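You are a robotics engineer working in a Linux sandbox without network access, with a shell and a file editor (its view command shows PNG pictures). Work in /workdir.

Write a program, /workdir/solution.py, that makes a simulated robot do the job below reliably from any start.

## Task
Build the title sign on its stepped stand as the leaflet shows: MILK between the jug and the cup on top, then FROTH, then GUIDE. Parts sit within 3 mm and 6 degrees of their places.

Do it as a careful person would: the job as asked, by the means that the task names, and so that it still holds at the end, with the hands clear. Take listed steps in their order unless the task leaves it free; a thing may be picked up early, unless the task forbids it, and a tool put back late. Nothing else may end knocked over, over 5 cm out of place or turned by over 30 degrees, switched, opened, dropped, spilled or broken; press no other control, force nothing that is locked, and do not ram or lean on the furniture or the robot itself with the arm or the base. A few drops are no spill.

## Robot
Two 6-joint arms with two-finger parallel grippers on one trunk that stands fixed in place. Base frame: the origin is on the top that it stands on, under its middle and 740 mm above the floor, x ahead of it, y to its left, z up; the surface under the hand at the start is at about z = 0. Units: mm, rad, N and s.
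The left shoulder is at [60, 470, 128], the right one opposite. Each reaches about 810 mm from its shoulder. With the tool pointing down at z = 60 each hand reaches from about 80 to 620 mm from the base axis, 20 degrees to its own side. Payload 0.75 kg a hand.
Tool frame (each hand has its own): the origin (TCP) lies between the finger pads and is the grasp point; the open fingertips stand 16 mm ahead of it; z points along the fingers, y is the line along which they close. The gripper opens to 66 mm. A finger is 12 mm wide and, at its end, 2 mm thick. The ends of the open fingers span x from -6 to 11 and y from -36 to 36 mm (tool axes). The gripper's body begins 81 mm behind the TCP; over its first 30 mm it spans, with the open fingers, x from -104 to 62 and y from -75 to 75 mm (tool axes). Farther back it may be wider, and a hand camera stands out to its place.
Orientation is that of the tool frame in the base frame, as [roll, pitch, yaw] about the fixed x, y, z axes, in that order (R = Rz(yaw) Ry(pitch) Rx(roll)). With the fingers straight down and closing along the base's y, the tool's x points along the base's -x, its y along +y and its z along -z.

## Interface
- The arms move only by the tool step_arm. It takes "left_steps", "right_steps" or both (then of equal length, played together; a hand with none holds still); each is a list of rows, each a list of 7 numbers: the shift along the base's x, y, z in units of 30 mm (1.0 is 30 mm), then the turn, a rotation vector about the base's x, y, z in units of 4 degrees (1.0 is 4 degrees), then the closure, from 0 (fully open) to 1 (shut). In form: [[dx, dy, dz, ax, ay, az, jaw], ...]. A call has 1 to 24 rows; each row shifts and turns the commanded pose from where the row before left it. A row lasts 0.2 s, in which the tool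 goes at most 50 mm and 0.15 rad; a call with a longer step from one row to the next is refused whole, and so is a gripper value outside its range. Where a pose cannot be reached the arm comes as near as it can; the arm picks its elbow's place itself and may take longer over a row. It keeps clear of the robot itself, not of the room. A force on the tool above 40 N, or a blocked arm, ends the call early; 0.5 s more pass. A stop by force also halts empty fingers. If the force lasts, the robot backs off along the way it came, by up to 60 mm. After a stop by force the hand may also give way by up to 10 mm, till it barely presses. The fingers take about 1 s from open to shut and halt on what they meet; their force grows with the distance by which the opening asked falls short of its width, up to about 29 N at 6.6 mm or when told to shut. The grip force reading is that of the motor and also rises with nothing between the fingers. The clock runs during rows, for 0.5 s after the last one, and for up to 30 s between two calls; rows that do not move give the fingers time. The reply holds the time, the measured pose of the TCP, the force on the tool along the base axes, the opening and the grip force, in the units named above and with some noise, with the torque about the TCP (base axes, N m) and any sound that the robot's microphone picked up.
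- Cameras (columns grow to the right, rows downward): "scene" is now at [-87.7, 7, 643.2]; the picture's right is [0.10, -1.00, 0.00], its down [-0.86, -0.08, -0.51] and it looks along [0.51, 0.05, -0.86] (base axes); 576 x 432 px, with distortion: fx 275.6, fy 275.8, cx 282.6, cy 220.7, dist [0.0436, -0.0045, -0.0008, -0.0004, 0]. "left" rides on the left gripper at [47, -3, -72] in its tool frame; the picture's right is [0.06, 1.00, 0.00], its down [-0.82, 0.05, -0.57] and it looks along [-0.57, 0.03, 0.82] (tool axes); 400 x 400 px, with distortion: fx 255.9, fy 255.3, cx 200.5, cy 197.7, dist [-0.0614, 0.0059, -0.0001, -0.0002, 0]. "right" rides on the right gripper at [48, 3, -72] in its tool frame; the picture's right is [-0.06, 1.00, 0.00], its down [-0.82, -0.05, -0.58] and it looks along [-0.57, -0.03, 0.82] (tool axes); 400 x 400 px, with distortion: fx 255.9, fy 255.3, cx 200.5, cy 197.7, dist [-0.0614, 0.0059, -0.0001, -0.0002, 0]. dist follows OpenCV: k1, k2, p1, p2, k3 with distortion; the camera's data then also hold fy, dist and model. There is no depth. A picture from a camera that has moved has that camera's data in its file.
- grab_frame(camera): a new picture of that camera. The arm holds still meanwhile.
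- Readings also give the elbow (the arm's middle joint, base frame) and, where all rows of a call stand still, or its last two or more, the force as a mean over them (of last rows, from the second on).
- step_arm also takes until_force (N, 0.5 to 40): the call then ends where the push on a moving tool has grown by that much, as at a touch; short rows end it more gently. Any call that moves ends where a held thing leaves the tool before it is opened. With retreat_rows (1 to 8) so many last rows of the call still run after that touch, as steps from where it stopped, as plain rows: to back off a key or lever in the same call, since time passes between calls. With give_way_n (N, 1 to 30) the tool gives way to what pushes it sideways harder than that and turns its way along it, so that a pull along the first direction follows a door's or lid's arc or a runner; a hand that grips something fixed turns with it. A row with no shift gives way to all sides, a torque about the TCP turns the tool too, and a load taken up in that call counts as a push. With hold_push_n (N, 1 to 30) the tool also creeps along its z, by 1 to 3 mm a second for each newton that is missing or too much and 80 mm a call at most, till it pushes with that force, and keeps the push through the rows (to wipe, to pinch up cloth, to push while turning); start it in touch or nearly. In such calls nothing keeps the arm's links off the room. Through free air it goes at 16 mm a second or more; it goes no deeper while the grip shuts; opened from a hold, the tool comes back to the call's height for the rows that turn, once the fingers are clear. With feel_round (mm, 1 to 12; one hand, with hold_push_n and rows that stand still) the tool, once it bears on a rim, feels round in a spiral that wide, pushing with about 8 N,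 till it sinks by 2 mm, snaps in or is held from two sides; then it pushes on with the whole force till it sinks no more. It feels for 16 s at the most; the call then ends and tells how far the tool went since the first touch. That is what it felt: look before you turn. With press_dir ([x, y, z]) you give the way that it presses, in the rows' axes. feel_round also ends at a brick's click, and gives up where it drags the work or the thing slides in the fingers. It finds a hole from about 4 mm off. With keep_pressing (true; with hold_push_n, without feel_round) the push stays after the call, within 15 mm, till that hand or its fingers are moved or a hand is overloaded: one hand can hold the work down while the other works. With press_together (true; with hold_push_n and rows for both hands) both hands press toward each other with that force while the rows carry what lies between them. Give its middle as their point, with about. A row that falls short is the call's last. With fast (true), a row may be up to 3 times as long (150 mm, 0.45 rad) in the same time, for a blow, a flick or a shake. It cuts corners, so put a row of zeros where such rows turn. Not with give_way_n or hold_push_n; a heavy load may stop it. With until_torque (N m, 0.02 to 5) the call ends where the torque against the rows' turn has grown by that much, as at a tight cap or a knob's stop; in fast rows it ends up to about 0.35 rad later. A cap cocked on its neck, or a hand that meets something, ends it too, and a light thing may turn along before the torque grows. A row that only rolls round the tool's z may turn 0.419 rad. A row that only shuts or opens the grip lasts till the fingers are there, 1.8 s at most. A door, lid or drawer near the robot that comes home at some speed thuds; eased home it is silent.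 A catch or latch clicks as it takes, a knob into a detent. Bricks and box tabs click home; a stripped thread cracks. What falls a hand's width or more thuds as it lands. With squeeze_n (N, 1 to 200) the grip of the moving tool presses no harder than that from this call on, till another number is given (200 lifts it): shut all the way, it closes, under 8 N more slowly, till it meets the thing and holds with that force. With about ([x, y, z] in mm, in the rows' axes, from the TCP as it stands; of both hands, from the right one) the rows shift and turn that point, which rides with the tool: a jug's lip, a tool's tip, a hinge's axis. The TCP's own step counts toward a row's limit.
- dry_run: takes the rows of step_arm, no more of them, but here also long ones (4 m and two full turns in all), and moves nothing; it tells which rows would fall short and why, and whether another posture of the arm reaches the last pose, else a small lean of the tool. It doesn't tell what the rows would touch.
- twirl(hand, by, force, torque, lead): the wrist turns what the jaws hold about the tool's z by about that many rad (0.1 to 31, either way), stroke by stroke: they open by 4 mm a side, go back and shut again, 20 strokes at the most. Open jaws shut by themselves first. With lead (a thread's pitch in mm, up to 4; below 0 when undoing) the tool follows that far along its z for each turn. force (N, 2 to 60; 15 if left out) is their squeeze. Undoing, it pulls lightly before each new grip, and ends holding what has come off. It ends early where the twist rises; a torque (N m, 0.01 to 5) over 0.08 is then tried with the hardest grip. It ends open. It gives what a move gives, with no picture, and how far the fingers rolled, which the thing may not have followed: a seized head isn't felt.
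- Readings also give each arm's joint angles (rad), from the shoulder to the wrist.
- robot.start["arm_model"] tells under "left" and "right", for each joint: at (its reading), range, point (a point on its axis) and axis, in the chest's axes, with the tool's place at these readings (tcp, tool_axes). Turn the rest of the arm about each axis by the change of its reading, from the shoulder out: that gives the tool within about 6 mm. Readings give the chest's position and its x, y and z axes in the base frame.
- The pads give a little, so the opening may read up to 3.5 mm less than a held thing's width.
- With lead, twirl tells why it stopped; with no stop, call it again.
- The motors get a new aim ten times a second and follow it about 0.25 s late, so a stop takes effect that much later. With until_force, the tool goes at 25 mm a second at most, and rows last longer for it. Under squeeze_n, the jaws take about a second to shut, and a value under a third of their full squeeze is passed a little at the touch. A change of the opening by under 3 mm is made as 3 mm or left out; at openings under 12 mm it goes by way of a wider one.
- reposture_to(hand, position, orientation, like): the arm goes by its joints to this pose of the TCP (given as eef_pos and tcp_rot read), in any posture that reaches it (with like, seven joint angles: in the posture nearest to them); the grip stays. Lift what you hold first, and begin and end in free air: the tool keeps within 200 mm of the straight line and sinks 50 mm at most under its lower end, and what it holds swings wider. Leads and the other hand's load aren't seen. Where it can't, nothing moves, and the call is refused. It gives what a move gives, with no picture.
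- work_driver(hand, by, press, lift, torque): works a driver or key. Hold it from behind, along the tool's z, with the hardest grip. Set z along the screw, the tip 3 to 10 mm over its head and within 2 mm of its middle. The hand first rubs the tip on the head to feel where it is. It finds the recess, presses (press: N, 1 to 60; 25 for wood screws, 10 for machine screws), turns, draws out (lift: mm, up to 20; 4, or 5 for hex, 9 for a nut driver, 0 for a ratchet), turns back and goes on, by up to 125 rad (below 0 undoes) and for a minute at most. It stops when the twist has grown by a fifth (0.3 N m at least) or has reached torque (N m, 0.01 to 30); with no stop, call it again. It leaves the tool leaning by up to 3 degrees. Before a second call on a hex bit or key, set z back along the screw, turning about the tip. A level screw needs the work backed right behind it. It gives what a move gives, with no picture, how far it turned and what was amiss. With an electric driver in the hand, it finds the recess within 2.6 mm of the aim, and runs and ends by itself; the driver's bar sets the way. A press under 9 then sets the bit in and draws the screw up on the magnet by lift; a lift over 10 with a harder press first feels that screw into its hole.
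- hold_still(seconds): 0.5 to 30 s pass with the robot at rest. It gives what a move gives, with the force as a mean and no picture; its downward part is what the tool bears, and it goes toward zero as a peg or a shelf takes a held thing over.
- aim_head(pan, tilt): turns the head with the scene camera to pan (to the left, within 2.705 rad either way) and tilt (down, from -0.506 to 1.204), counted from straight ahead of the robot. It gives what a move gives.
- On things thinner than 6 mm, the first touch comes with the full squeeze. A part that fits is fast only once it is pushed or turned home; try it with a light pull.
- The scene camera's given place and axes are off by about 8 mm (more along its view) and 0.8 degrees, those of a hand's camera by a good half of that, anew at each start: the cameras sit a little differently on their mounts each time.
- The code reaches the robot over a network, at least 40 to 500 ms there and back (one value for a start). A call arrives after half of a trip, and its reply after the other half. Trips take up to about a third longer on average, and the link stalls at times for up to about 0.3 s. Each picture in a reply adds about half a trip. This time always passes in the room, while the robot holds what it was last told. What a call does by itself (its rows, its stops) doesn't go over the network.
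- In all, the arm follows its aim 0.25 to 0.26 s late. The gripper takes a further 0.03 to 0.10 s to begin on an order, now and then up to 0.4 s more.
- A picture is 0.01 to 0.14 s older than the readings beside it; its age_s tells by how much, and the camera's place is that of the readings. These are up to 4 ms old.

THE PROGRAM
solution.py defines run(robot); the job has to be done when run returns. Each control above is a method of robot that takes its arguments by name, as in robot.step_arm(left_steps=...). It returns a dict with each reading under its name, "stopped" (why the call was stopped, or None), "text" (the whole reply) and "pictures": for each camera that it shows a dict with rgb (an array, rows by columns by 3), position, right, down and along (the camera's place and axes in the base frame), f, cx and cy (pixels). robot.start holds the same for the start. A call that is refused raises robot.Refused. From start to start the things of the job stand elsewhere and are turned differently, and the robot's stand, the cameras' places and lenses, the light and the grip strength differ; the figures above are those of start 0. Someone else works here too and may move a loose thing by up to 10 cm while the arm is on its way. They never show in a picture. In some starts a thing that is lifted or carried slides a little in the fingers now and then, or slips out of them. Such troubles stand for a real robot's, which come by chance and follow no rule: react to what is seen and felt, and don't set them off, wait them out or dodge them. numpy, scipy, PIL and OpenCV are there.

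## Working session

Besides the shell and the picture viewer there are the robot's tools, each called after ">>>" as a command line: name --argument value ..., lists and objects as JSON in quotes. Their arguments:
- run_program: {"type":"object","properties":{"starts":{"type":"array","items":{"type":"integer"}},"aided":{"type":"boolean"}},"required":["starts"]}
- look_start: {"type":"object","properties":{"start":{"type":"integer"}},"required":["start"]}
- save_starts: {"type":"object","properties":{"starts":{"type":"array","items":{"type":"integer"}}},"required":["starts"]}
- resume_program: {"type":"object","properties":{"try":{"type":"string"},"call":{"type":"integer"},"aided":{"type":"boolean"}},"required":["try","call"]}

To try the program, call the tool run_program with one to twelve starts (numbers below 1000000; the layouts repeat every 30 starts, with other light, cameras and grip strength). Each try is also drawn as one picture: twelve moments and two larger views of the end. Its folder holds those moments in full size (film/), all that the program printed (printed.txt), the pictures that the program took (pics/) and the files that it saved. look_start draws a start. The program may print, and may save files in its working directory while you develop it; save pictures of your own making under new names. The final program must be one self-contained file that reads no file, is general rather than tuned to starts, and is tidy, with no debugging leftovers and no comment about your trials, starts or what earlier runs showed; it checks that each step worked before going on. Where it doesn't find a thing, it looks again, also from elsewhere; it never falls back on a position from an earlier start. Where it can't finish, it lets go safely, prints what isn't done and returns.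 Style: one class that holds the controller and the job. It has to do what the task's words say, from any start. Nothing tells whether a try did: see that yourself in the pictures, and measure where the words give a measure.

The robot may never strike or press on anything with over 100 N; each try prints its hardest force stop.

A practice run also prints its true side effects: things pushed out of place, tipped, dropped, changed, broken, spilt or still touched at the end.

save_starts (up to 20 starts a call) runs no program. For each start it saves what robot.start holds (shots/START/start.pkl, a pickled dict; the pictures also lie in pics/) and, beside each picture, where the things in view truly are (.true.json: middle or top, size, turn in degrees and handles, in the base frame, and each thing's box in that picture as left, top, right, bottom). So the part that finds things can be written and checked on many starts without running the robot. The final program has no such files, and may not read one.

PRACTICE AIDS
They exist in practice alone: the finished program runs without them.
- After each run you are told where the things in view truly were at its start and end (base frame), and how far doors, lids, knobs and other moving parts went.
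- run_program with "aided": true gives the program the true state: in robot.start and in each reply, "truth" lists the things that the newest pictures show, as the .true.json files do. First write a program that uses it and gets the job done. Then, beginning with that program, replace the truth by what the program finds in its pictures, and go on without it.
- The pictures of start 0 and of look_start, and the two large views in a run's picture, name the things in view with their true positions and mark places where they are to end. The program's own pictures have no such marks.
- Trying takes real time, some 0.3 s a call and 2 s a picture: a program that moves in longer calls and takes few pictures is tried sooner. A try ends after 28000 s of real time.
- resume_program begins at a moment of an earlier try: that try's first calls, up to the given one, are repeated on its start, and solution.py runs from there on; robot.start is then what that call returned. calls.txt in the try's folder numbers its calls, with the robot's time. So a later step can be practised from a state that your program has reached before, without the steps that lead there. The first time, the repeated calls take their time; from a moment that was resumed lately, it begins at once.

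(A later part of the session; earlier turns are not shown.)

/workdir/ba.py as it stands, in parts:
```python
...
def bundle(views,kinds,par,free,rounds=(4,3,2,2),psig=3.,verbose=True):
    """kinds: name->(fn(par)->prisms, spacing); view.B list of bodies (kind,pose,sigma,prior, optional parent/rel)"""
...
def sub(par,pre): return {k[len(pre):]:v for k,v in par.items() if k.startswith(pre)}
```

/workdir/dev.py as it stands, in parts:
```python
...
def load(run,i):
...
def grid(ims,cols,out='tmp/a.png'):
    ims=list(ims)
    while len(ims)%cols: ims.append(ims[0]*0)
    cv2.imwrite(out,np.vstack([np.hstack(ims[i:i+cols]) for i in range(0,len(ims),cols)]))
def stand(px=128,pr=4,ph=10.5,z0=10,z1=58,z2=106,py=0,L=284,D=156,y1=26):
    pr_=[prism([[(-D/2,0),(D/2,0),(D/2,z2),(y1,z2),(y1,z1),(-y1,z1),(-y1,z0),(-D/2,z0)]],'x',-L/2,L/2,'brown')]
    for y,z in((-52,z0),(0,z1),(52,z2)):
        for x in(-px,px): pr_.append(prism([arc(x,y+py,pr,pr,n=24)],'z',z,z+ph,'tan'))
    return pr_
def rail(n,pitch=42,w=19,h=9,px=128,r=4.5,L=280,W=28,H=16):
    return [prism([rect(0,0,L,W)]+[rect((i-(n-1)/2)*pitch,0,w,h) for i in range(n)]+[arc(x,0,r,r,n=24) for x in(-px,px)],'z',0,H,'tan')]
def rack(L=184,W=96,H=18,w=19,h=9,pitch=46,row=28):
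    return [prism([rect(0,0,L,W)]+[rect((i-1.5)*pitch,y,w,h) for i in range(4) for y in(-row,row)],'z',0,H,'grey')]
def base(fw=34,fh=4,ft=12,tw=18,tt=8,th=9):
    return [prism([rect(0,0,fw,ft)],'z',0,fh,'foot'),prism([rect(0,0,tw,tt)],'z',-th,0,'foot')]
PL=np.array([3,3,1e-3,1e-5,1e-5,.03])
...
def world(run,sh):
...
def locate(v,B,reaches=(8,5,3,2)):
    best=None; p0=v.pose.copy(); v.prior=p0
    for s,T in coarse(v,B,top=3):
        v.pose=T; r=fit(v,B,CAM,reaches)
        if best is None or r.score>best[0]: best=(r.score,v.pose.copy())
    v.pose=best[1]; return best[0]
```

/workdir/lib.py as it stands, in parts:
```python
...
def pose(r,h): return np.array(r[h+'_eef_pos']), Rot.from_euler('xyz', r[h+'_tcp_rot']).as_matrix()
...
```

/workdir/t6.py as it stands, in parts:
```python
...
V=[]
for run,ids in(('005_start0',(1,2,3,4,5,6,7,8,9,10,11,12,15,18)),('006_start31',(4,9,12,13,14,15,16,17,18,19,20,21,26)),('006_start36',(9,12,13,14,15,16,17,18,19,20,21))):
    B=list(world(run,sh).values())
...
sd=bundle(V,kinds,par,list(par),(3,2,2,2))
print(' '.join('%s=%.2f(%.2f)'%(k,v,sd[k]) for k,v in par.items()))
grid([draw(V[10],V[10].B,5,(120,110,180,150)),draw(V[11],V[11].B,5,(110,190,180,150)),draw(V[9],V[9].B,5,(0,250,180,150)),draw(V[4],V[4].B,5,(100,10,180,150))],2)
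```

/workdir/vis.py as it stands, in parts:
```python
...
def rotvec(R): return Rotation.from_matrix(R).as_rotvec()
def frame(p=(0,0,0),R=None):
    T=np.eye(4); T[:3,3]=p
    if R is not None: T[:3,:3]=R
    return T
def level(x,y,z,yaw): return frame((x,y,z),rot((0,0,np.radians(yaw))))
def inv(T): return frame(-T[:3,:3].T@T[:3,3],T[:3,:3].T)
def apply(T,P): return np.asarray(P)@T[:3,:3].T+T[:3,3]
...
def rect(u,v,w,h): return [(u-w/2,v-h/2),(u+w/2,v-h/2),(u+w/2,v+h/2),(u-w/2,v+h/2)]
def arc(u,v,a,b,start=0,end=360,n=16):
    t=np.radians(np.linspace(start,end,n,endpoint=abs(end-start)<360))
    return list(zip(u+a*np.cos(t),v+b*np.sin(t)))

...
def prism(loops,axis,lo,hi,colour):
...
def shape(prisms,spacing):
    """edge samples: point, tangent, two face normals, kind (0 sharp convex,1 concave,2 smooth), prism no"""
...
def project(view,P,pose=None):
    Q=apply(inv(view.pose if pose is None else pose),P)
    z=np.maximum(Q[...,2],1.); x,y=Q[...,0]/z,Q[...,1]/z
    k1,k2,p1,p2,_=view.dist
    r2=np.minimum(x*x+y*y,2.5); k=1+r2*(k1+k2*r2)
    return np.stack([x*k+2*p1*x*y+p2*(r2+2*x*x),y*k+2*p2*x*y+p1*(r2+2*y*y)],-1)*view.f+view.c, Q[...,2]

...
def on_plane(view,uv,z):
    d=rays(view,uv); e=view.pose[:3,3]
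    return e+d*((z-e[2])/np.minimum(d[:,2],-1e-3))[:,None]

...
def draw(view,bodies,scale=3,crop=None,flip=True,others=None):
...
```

View /workdir/tmp/a.png

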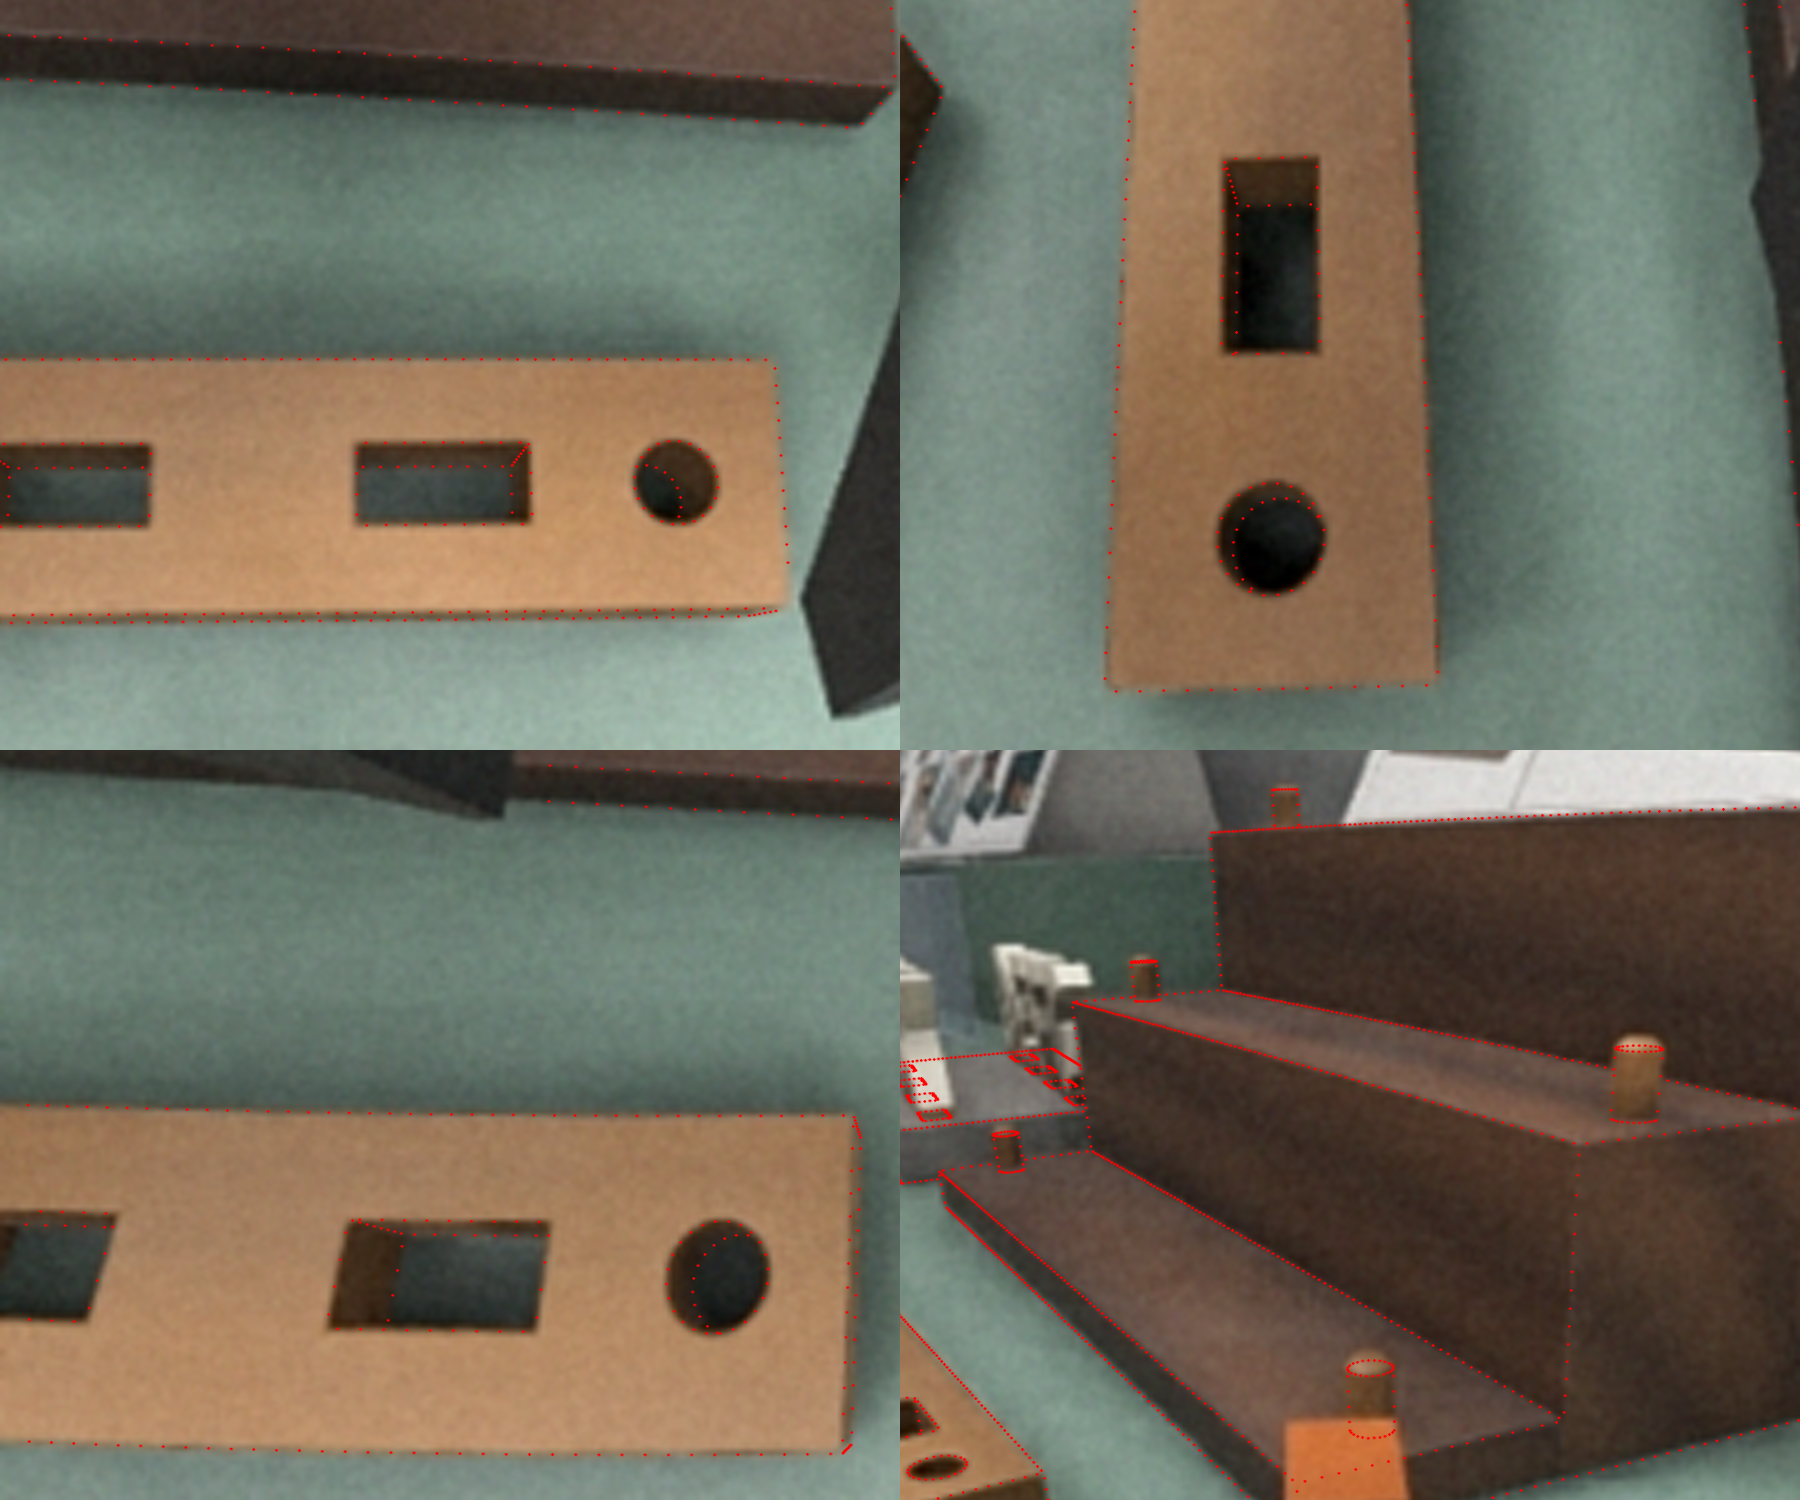

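```bash
cd /workdir; cat >> dev.py <<'EOF'
RACKS={'rackl':'DEFGHIIK','rackr':'LMORTU'}
def seat(i): return frame(((i%4-1.5)*46,28 if i<4 else -28,18))
def rectify(v,T,y=-6,sc=7):
    xs=np.arange(-22,22,1/sc); zs=np.arange(52,-12,-1/sc); X,Z=np.meshgrid(xs,zs)
    uv=project(v,apply(T,np.stack([X,np.full_like(X,y),Z],-1)))[0].astype(np.float32)
    im=cv2.remap(v.rgb[:,:,::-1].copy(),uv[...,0],uv[...,1],cv2.INTER_CUBIC); o=im.copy()
    for x in range(-20,21,5): cv2.line(o,(int((x+22)*sc),0),(int((x+22)*sc),999),(255,0,0) if x%10 else (0,0,255))
    for z in range(-10,51,5): cv2.line(o,(0,int((52-z)*sc)),(999,int((52-z)*sc)),(255,0,0) if z%10 else (0,0,255))
    return cv2.addWeighted(im,.75,o,.25,0)
EOF
cat > t7.py <<'EOF'
from ba import *
sh=dict(stand=shape(stand(128,4,11.3,11.6,57.8,103.8,-5),3),rail5=shape(rail(5,41,19,9,128,4.7),2),rail6=shape(rail(6,41,19,9,128,4.7),2),rack=shape(rack(188,91.5,18,20.6,10.3),2),base=shape(base(),1.5))
ims=[]
for run,h,lst in(('006_start31','rackl',((1,0),(2,1),(3,2),(4,3),(8,4),(7,5),(5,7))),('006_start31','rackr',((12,0),(13,1),(14,2),(17,4),(16,5))),('005_start0','rackr',((6,3),(7,3),(7,2)))):
    W=world(run,sh); B=list(W.values())+[NS(shape=sh['base'],pose=W[h].pose@seat(i),sigma=None) for i in range(len(RACKS[h])) if not(run=='006_start31' and h=='rackr' and i==3)]
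    for i,k in lst:
        v=load(run,i); s=locate(v,B); print(s); ims.append(rectify(v,W[h].pose@seat(k)))
grid(ims,5)
EOF
python3 t7.py
```

```text
0.5570607342513167
0.5479410451734864
0.5560875084700919
0.5181337241599975
0.4797844375122239
0.4923980366341095
0.4703006471691324
0.44711690581529945
0.45409400767003555
0.49625535299209306
0.39760794732754
0.37880531835531694
0.49159275977743355
0.42531645596492146
0.42531645596492146
```

View /workdir/tmp/a.png

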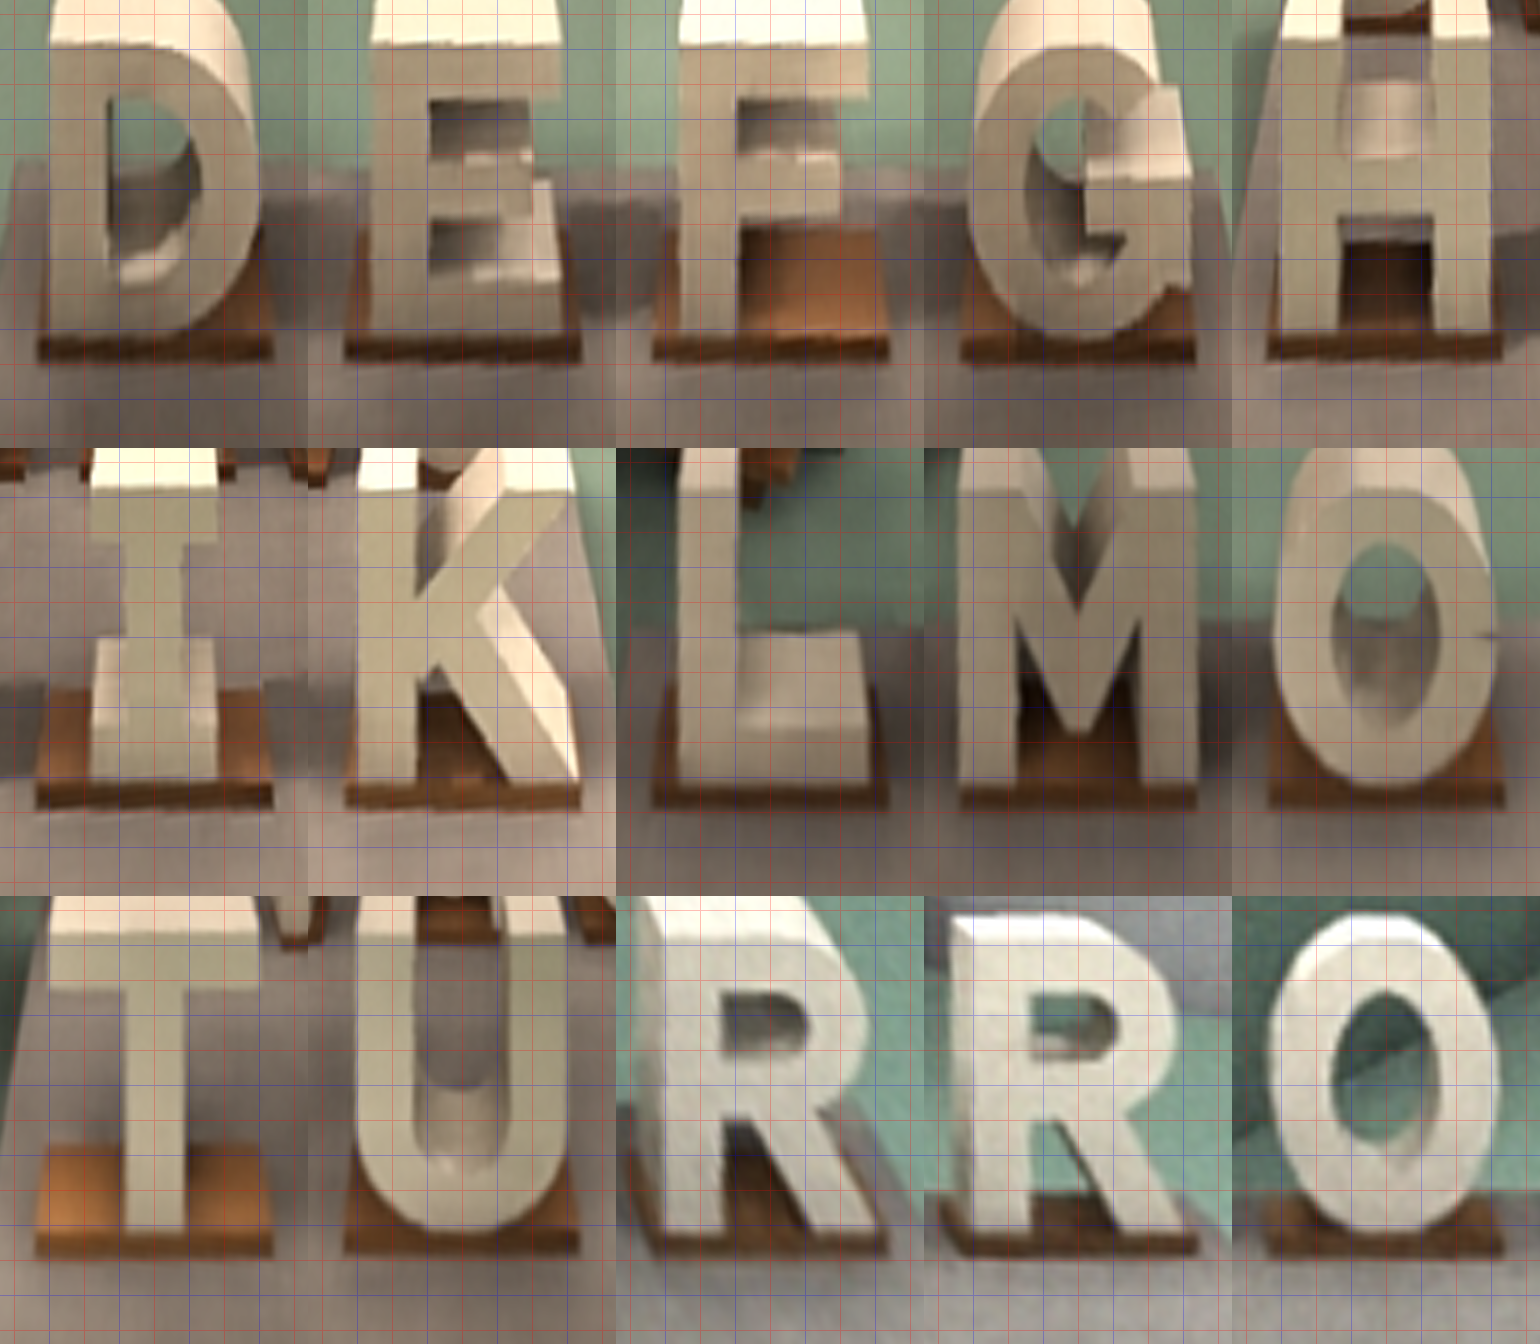

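```bash
cd /workdir; cat > glyphs.py <<'EOF'
from vis import *
G0=dict(
 D=dict(l=-15,c=-2,r=15,s=8.4,t=8,ri=6.6),
 E=dict(l=-13,r=14,m=10,s=8.4,t=8,a=17,b=25),
 F=dict(l=-13,r=14,m=10,s=8.4,t=8,a=17,b=25),
 G=dict(c=0,a=16,ai=7.8,bi=13,e=50,x0=1,x1=16,z0=16,z1=23,z2=7,x2=8),
 H=dict(r=15,s=8.4,a=17,b=25),
 I=dict(r=9,s=4.2,t=8),
 K=dict(l=-15,s=8.4,u0=6,u1=16,d0=7,d1=17,z0=26.5,z1=14,cx=2,cz=23.5,ex=-3.5,ez=17),
 L=dict(l=-13,r=14,s=8.4,t=8),
 M=dict(r=17,s=8.4,t=8.4,v=21,w=2.5,z=8,k=25),
 O=dict(a=16,ai=7.8,bi=13),
 R=dict(l=-15,s=8.4,c=1.5,ro=12.8,ri=4.8,d0=7,d1=17,ex=-2.5,kx=7,cz=29.4),
 T=dict(r=15,s=4.2,t=8),
 U=dict(r=15,s=8.4,c=15,t=8),
)
def glyph(n,p,H=42):
    p=NS(**p)
    if n=='D': return [[(p.l,H),(p.l,0)]+arc(p.c,H/2,p.r-p.c,H/2,-90,90,11),[(p.l+p.s,H-p.t),(p.l+p.s,p.t)]+arc(p.c,H/2,p.ri-p.c,H/2-p.t,-90,90,11)]
    if n in'EF':
        i=p.l+p.s
        return [[(p.l,H),(p.l,0)]+([(p.r,0),(p.r,p.t),(i,p.t)] if n=='E' else [(i,0)])+[(i,p.a),(p.m,p.a),(p.m,p.b),(i,p.b),(i,H-p.t),(p.r,H-p.t),(p.r,H)]]
    if n=='G': return [arc(p.c,H/2,p.a,H/2,p.e,316,17)+[(p.x1,p.z2),(p.x1,p.z1),(p.x0,p.z1),(p.x0,p.z0),(p.x2,p.z0)]+arc(p.c,H/2,p.ai,p.bi,320,p.e,15)]
    if n=='H':
        i=p.r-p.s; return [[(-p.r,0),(-i,0),(-i,p.a),(i,p.a),(i,0),(p.r,0),(p.r,H),(i,H),(i,p.b),(-i,p.b),(-i,H),(-p.r,H)]]
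    if n=='I':
        h=[(p.r,0),(p.r,p.t),(p.s,p.t),(p.s,H-p.t),(p.r,H-p.t),(p.r,H)]; return [h+[(-x,z) for x,z in h[::-1]]]
    if n=='K':
        i=p.l+p.s; return [[(p.l,0),(i,0),(i,p.z1),(p.ex,p.ez),(p.d0,0),(p.d1,0),(p.cx,p.cz),(p.u1,H),(p.u0,H),(i,p.z0),(i,H),(p.l,H)]]
    if n=='L': return [[(p.l,0),(p.r,0),(p.r,p.t),(p.l+p.s,p.t),(p.l+p.s,H),(p.l,H)]]
    if n=='M':
        h=[(p.w,p.z),(p.r-p.s,p.k),(p.r-p.s,0),(p.r,0),(p.r,H),(p.t,H)]; return [h+[(0,p.v)]+[(-x,z) for x,z in h[::-1]]]
    if n=='O': return [arc(0,H/2,p.a,H/2,n=24),arc(0,H/2,p.ai,p.bi,n=20)]
    if n=='R':
        i=p.l+p.s; lo=2*p.cz-H
        return [[(p.l,H),(p.l,0),(i,0),(i,lo),(p.ex,lo),(p.d0,0),(p.d1,0),(p.kx,lo+1.2)]+arc(p.c,p.cz,p.ro,H-p.cz,-50,90,8),[(i,p.cz+p.ri),(i,p.cz-p.ri)]+arc(p.c,p.cz,p.ri,p.ri,-90,90,8)]
    if n=='T': return [[(-p.s,0),(p.s,0),(p.s,H-p.t),(p.r,H-p.t),(p.r,H),(-p.r,H),(-p.r,H-p.t),(-p.s,H-p.t)]]
    if n=='U':
        i=p.r-p.s; return [[(-p.r,H)]+arc(0,p.c,p.r,p.c,180,360,13)+[(p.r,H),(i,H)]+arc(0,p.c,i,p.c-p.t,360,180,9)+[(-i,H)]]
def piece(n,p,H=42,gt=12,fw=34,fh=3,ft=12,tw=18,tt=8,th=12):
    return [prism([[(x,z+fh) for x,z in l] for l in glyph(n,p,H)],'y',-gt/2,gt/2,'white'),prism([rect(0,0,fw,ft)],'z',0,fh,'foot'),prism([rect(0,0,tw,tt)],'z',-th,0,'foot')]
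EOF
cat > t8.py <<'EOF'
from ba import *
from glyphs import *
par=dict(k_L=188,k_W=91.5,k_H=18,k_w=20.6,k_h=10.3,k_pitch=46,k_row=28,b_H=42,b_gt=12,b_fw=34,b_fh=3,b_ft=12)
for n,p in G0.items():
    for k,x in p.items(): par[f'{n}_{k}']=x
kinds=dict(stand=(lambda p:stand(128,4,11.3,11.6,57.8,103.8,-5),4),rail5=(lambda p:rail(5,41,19,9,128,4.7),3),rail6=(lambda p:rail(6,41,19,9,128,4.7),3),rack=(lambda p:rack(**sub(p,'k_')),2))
for n in G0: kinds[n]=(lambda p,n=n:piece(n,sub(p,n+'_'),**sub(p,'b_')),1.2)
sh={k:shape(fn(par),sp) for k,(fn,sp) in kinds.items()}
V=[];Ws=[]
for run,ids in(('005_start0',(3,4,6,7,8,10,15,16,17,18)),('006_start31',range(1,22)),('006_start36',range(1,22))):
    W=world(run,sh)
    for h,s in RACKS.items():
        for i,n in enumerate(s):
            if n=='R' and run!='005_start0': continue
            W[h+str(i)]=NS(kind=n,shape=sh[n],pose=W[h].pose@seat(i)@frame((0,0,.7)),sigma=None,name=n)
    B=list(W.values()); Ws.append(W)
    for i in ids:
        v=load(run,i); s=locate(v,B); v.B=B
        if s>.2: V.append(v)
        else: print('drop',run,i,s)
    for b in B: b.sigma=np.array([1,1,1e-3,1e-5,1e-5,.01]) if len(b.kind)>1 else np.array([1.5,1.5,1,.003,.003,.02])
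free=[k for k in par if k!='b_fw']
sd=bundle(V,kinds,par,free,(3,2,2,2),1.5)
for pre in['k','b']+list(G0): print(pre,' '.join('%s=%.2f(%.2f)'%(k,v,sd.get(pre+'_'+k,0)) for k,v in sub(par,pre+'_').items()))
for W in Ws[:2]:
    for h in RACKS: print(h,[(W[h+str(i)].kind,(inv(W[h].pose@seat(i))@W[h+str(i)].pose)[:3,3].round(1).tolist()) for i in range(8) if h+str(i) in W])
pickle.dump(par,open('tmp/par8.pkl','wb'))
ix={v.name:v for v in V}
grid([draw(ix[k],ix[k].B,4.5,c) for k,c in((('006_start31',4),(70,180,200,180)),(('006_start31',5),(70,120,200,180)),(('005_start0',15),(200,220,200,180)),(('005_start0',6),(90,90,200,180)))],2)
EOF
time python3 t8.py
```

```text
reach 3 n 78703 meanw 0.630 rms 0.158
reach 2 n 78875 meanw 0.644 rms 0.154
reach 2 n 78880 meanw 0.644 rms 0.155
reach 2 n 78867 meanw 0.644 rms 0.154
k L=187.84(0.10) W=91.79(0.08) H=17.85(0.05) w=20.62(0.07) h=10.18(0.05) pitch=46.08(0.04) row=28.00(0.03)
b H=42.33(0.03) gt=12.09(0.02) fw=34.00(0.00) fh=3.79(0.02) ft=12.07(0.03)
D l=-15.09(0.10) c=-1.90(0.20) r=15.14(0.10) s=8.09(0.08) t=8.21(0.09) ri=6.87(0.11)
E l=-13.10(0.09) r=14.10(0.09) m=10.03(0.11) s=8.16(0.07) t=8.10(0.06) a=17.18(0.10) b=25.31(0.08)
F l=-13.10(0.08) r=14.09(0.10) m=10.09(0.11) s=8.17(0.06) t=8.09(0.07) a=17.13(0.10) b=25.34(0.09)
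G c=0.25(0.11) a=16.46(0.08) ai=8.06(0.10) bi=13.29(0.12) e=46.75(0.60) x0=1.02(0.12) x1=16.17(0.10) z0=15.14(0.17) z1=23.12(0.10) z2=7.93(0.40) x2=7.39(0.42)
H r=15.08(0.02) s=8.14(0.03) a=17.07(0.10) b=25.25(0.09)
I r=9.08(0.01) s=4.05(0.02) t=8.14(0.04)
K l=-14.85(0.07) s=8.16(0.04) u0=6.37(0.09) u1=16.41(0.10) d0=7.35(0.18) d1=16.84(0.08) z0=26.26(0.16) z1=14.16(0.45) cx=2.23(0.15) cz=23.95(0.22) ex=-3.26(0.20) ez=17.06(0.28)
L l=-13.16(0.08) r=14.13(0.09) s=8.32(0.06) t=8.15(0.07)
M r=17.09(0.03) s=8.16(0.05) t=7.98(0.04) v=24.10(0.15) w=1.79(0.13) z=7.82(0.17) k=24.52(0.28)
O a=16.21(0.04) ai=7.90(0.05) bi=13.22(0.10)
R l=-14.92(0.21) s=8.17(0.15) c=1.06(0.34) ro=13.16(0.36) ri=4.93(0.16) d0=6.52(0.44) d1=15.79(0.32) ex=-2.29(0.47) kx=6.52(0.46) cz=29.18(0.13)
T r=15.09(0.03) s=4.06(0.03) t=8.16(0.07)
U r=15.08(0.02) s=8.14(0.03) c=14.73(0.18) t=7.80(0.13)
rackl [('D', [-0.2, 0.1, 0.3]), ('E', [-0.0, 0.1, 0.2]), ('F', [-0.0, -0.0, 0.3]), ('G', [-0.1, -0.2, 0.6]), ('H', [-0.2, -0.0, 0.5]), ('I', [-0.1, -0.1, 0.5]), ('I', [0.0, -0.1, 0.6]), ('K', [-0.3, -0.2, 0.6])]
rackr [('L', [0.0, 0.2, 0.2]), ('M', [0.0, 0.1, 0.2]), ('O', [0.1, -0.0, 0.3]), ('R', [-0.1, 0.0, 0.1]), ('T', [0.0, 0.1, 0.3]), ('U', [0.1, 0.1, 0.2])]
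rackl [('D', [-0.1, 0.1, 0.3]), ('E', [-0.0, 0.1, 0.2]), ('F', [0.1, 0.1, 0.3]), ('G', [0.0, -0.1, 0.4]), ('H', [-0.2, -0.0, 0.4]), ('I', [-0.1, -0.0, 0.4]), ('I', [-0.0, -0.0, 0.4]), ('K', [-0.2, 0.0, 0.3])]
rackr [('L', [0.0, 0.1, 0.2]), ('M', [0.1, 0.1, 0.2]), ('O', [0.0, -0.1, 0.4]), ('T', [-0.1, 0.0, 0.4]), ('U', [-0.0, 0.1, 0.3])]
real	1m21.727s
user	1m19.486s
sys	0m0.848s
```

View /workdir/tmp/a.png

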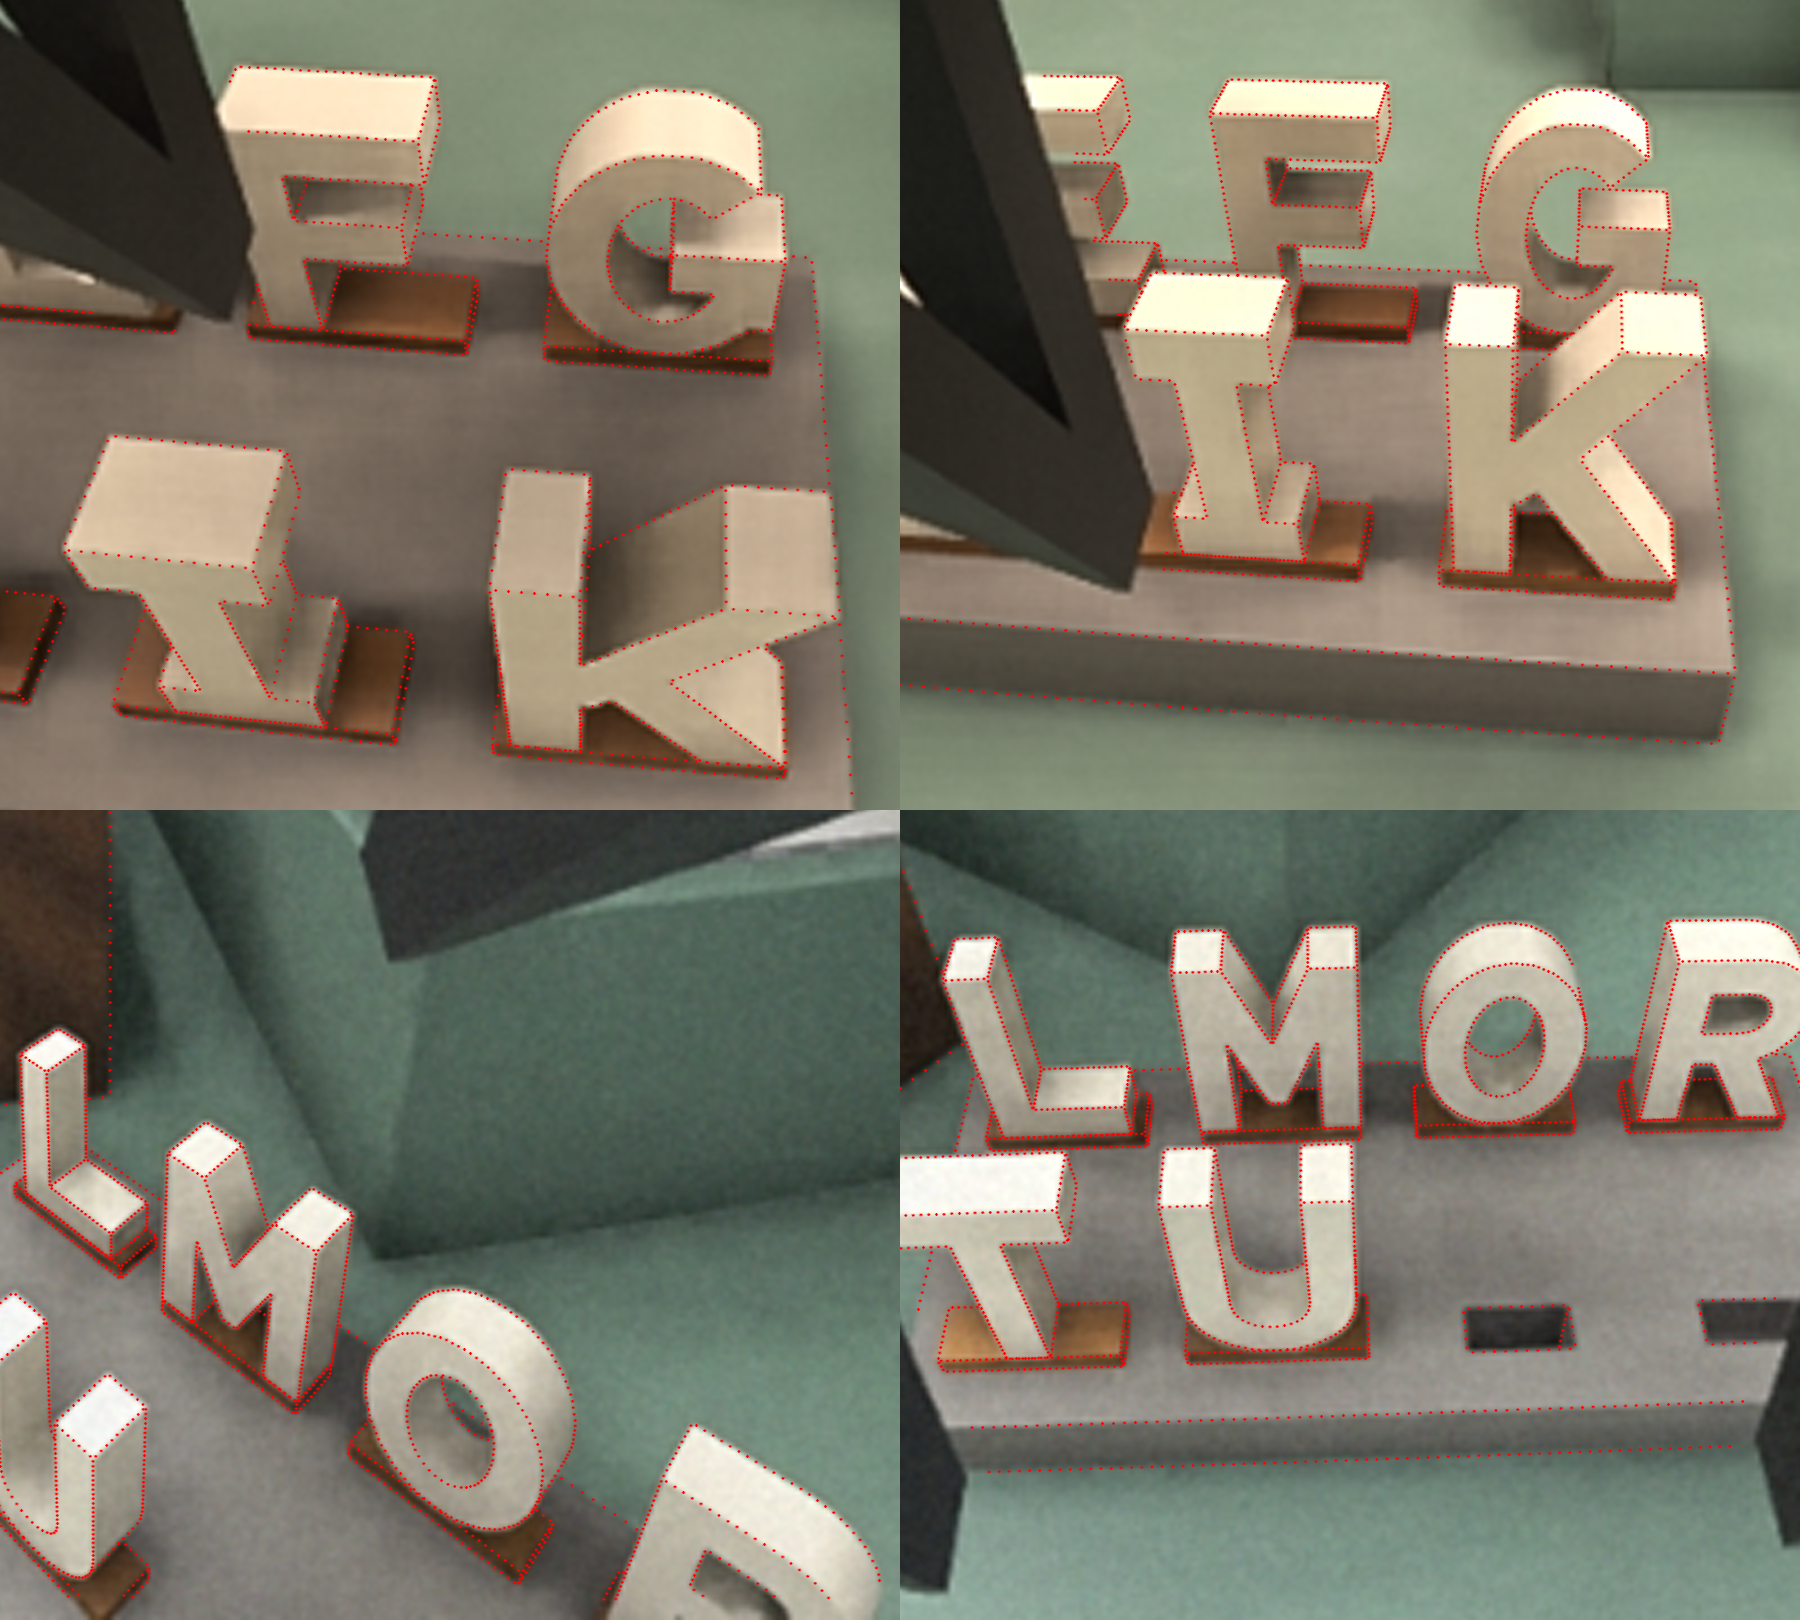

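```bash
cd /workdir; cat > t9.py <<'EOF'
from ba import *
from glyphs import *
from scipy.optimize import least_squares
sh=dict(stand=shape(stand(128,4,11.3,11.6,57.8,103.8,-5),3),rail5=shape(rail(5,41,19,9,128,4.7),2),rail6=shape(rail(6,41,19,9,128,4.7),2),rack=shape(rack(188,91.5,18,20.6,10.3),2),base=shape(base(th=11),1))
run='005_start0'; W=world(run,sh); B=list(W.values())
V={i:load(run,i) for i in(1,2,3,4,5,9,10,15)}
for v in V.values(): locate(v,B)
# cup by rays
print(on_plane(V[4],[(399-187,399-226)],0),on_plane(V[5],[(399-191,399-221)],0))
jug=NS(shape=sh['base'],pose=level(268,-293,11,-178),sigma=PL)
cup=NS(shape=sh['base'],pose=level(291,-193,11,-178+45+5),sigma=np.array([8,8,1e-3,1e-5,1e-5,.3]))
grid([draw(V[i],[jug,cup],3,(130,90,150,150)) for i in(1,2,3,4,5)]+[draw(V[10],[jug,cup],3,(250,220,150,150))],3)
EOF
python3 t9.py
```

```text
[[ 285.14 -194.84    0.  ]] [[ 284.89 -196.1     0.  ]]
```

View /workdir/tmp/a.png

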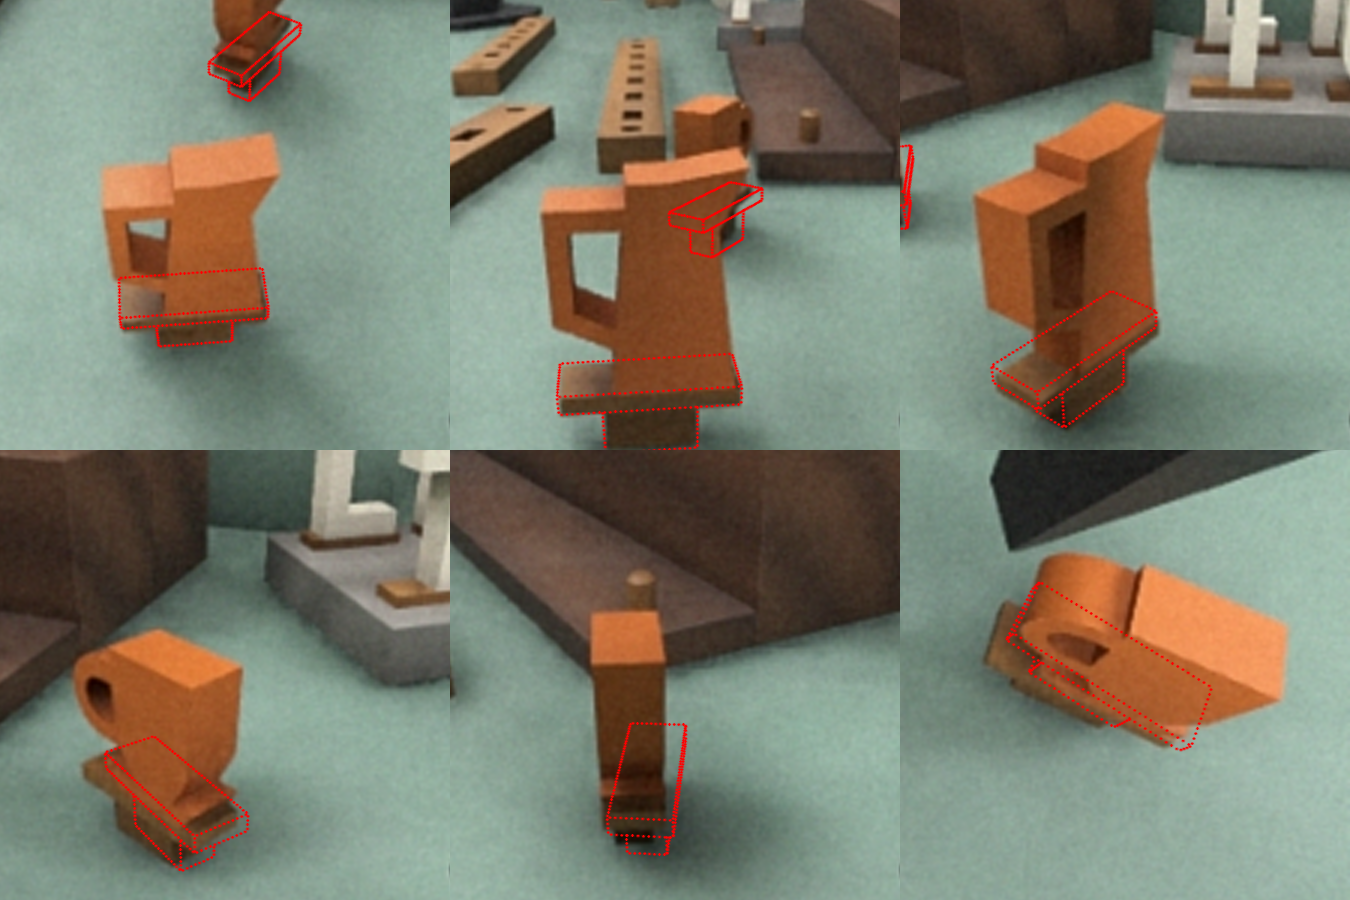

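```bash
cd /workdir; cat >> t9.py <<'EOF'
cup.pose=level(287,-190,11,62)
for i in(5,4,5,4,10,4): 
    cup.sigma=np.array([1,1,1e-3,1e-5,1e-5,.03]); fit(V[i],[cup],np.full(6,1e-5),(5,3,2))
print(cup.pose[:3,3],np.degrees(rotvec(cup.pose[:3,:3])))
fit(V[2],[jug],np.full(6,1e-5),(3,2))
grid([rectify(V[2],jug.pose,6,12),rectify(V[4],cup.pose,6,12),rectify(V[15],cup.pose,-6,12)],3)
EOF
python3 t9.py
```

```text
[[ 285.14 -194.84    0.  ]] [[ 284.89 -196.1     0.  ]]
[ 286.28 -189.46   11.  ] [ 0.   -0.   60.52]
```

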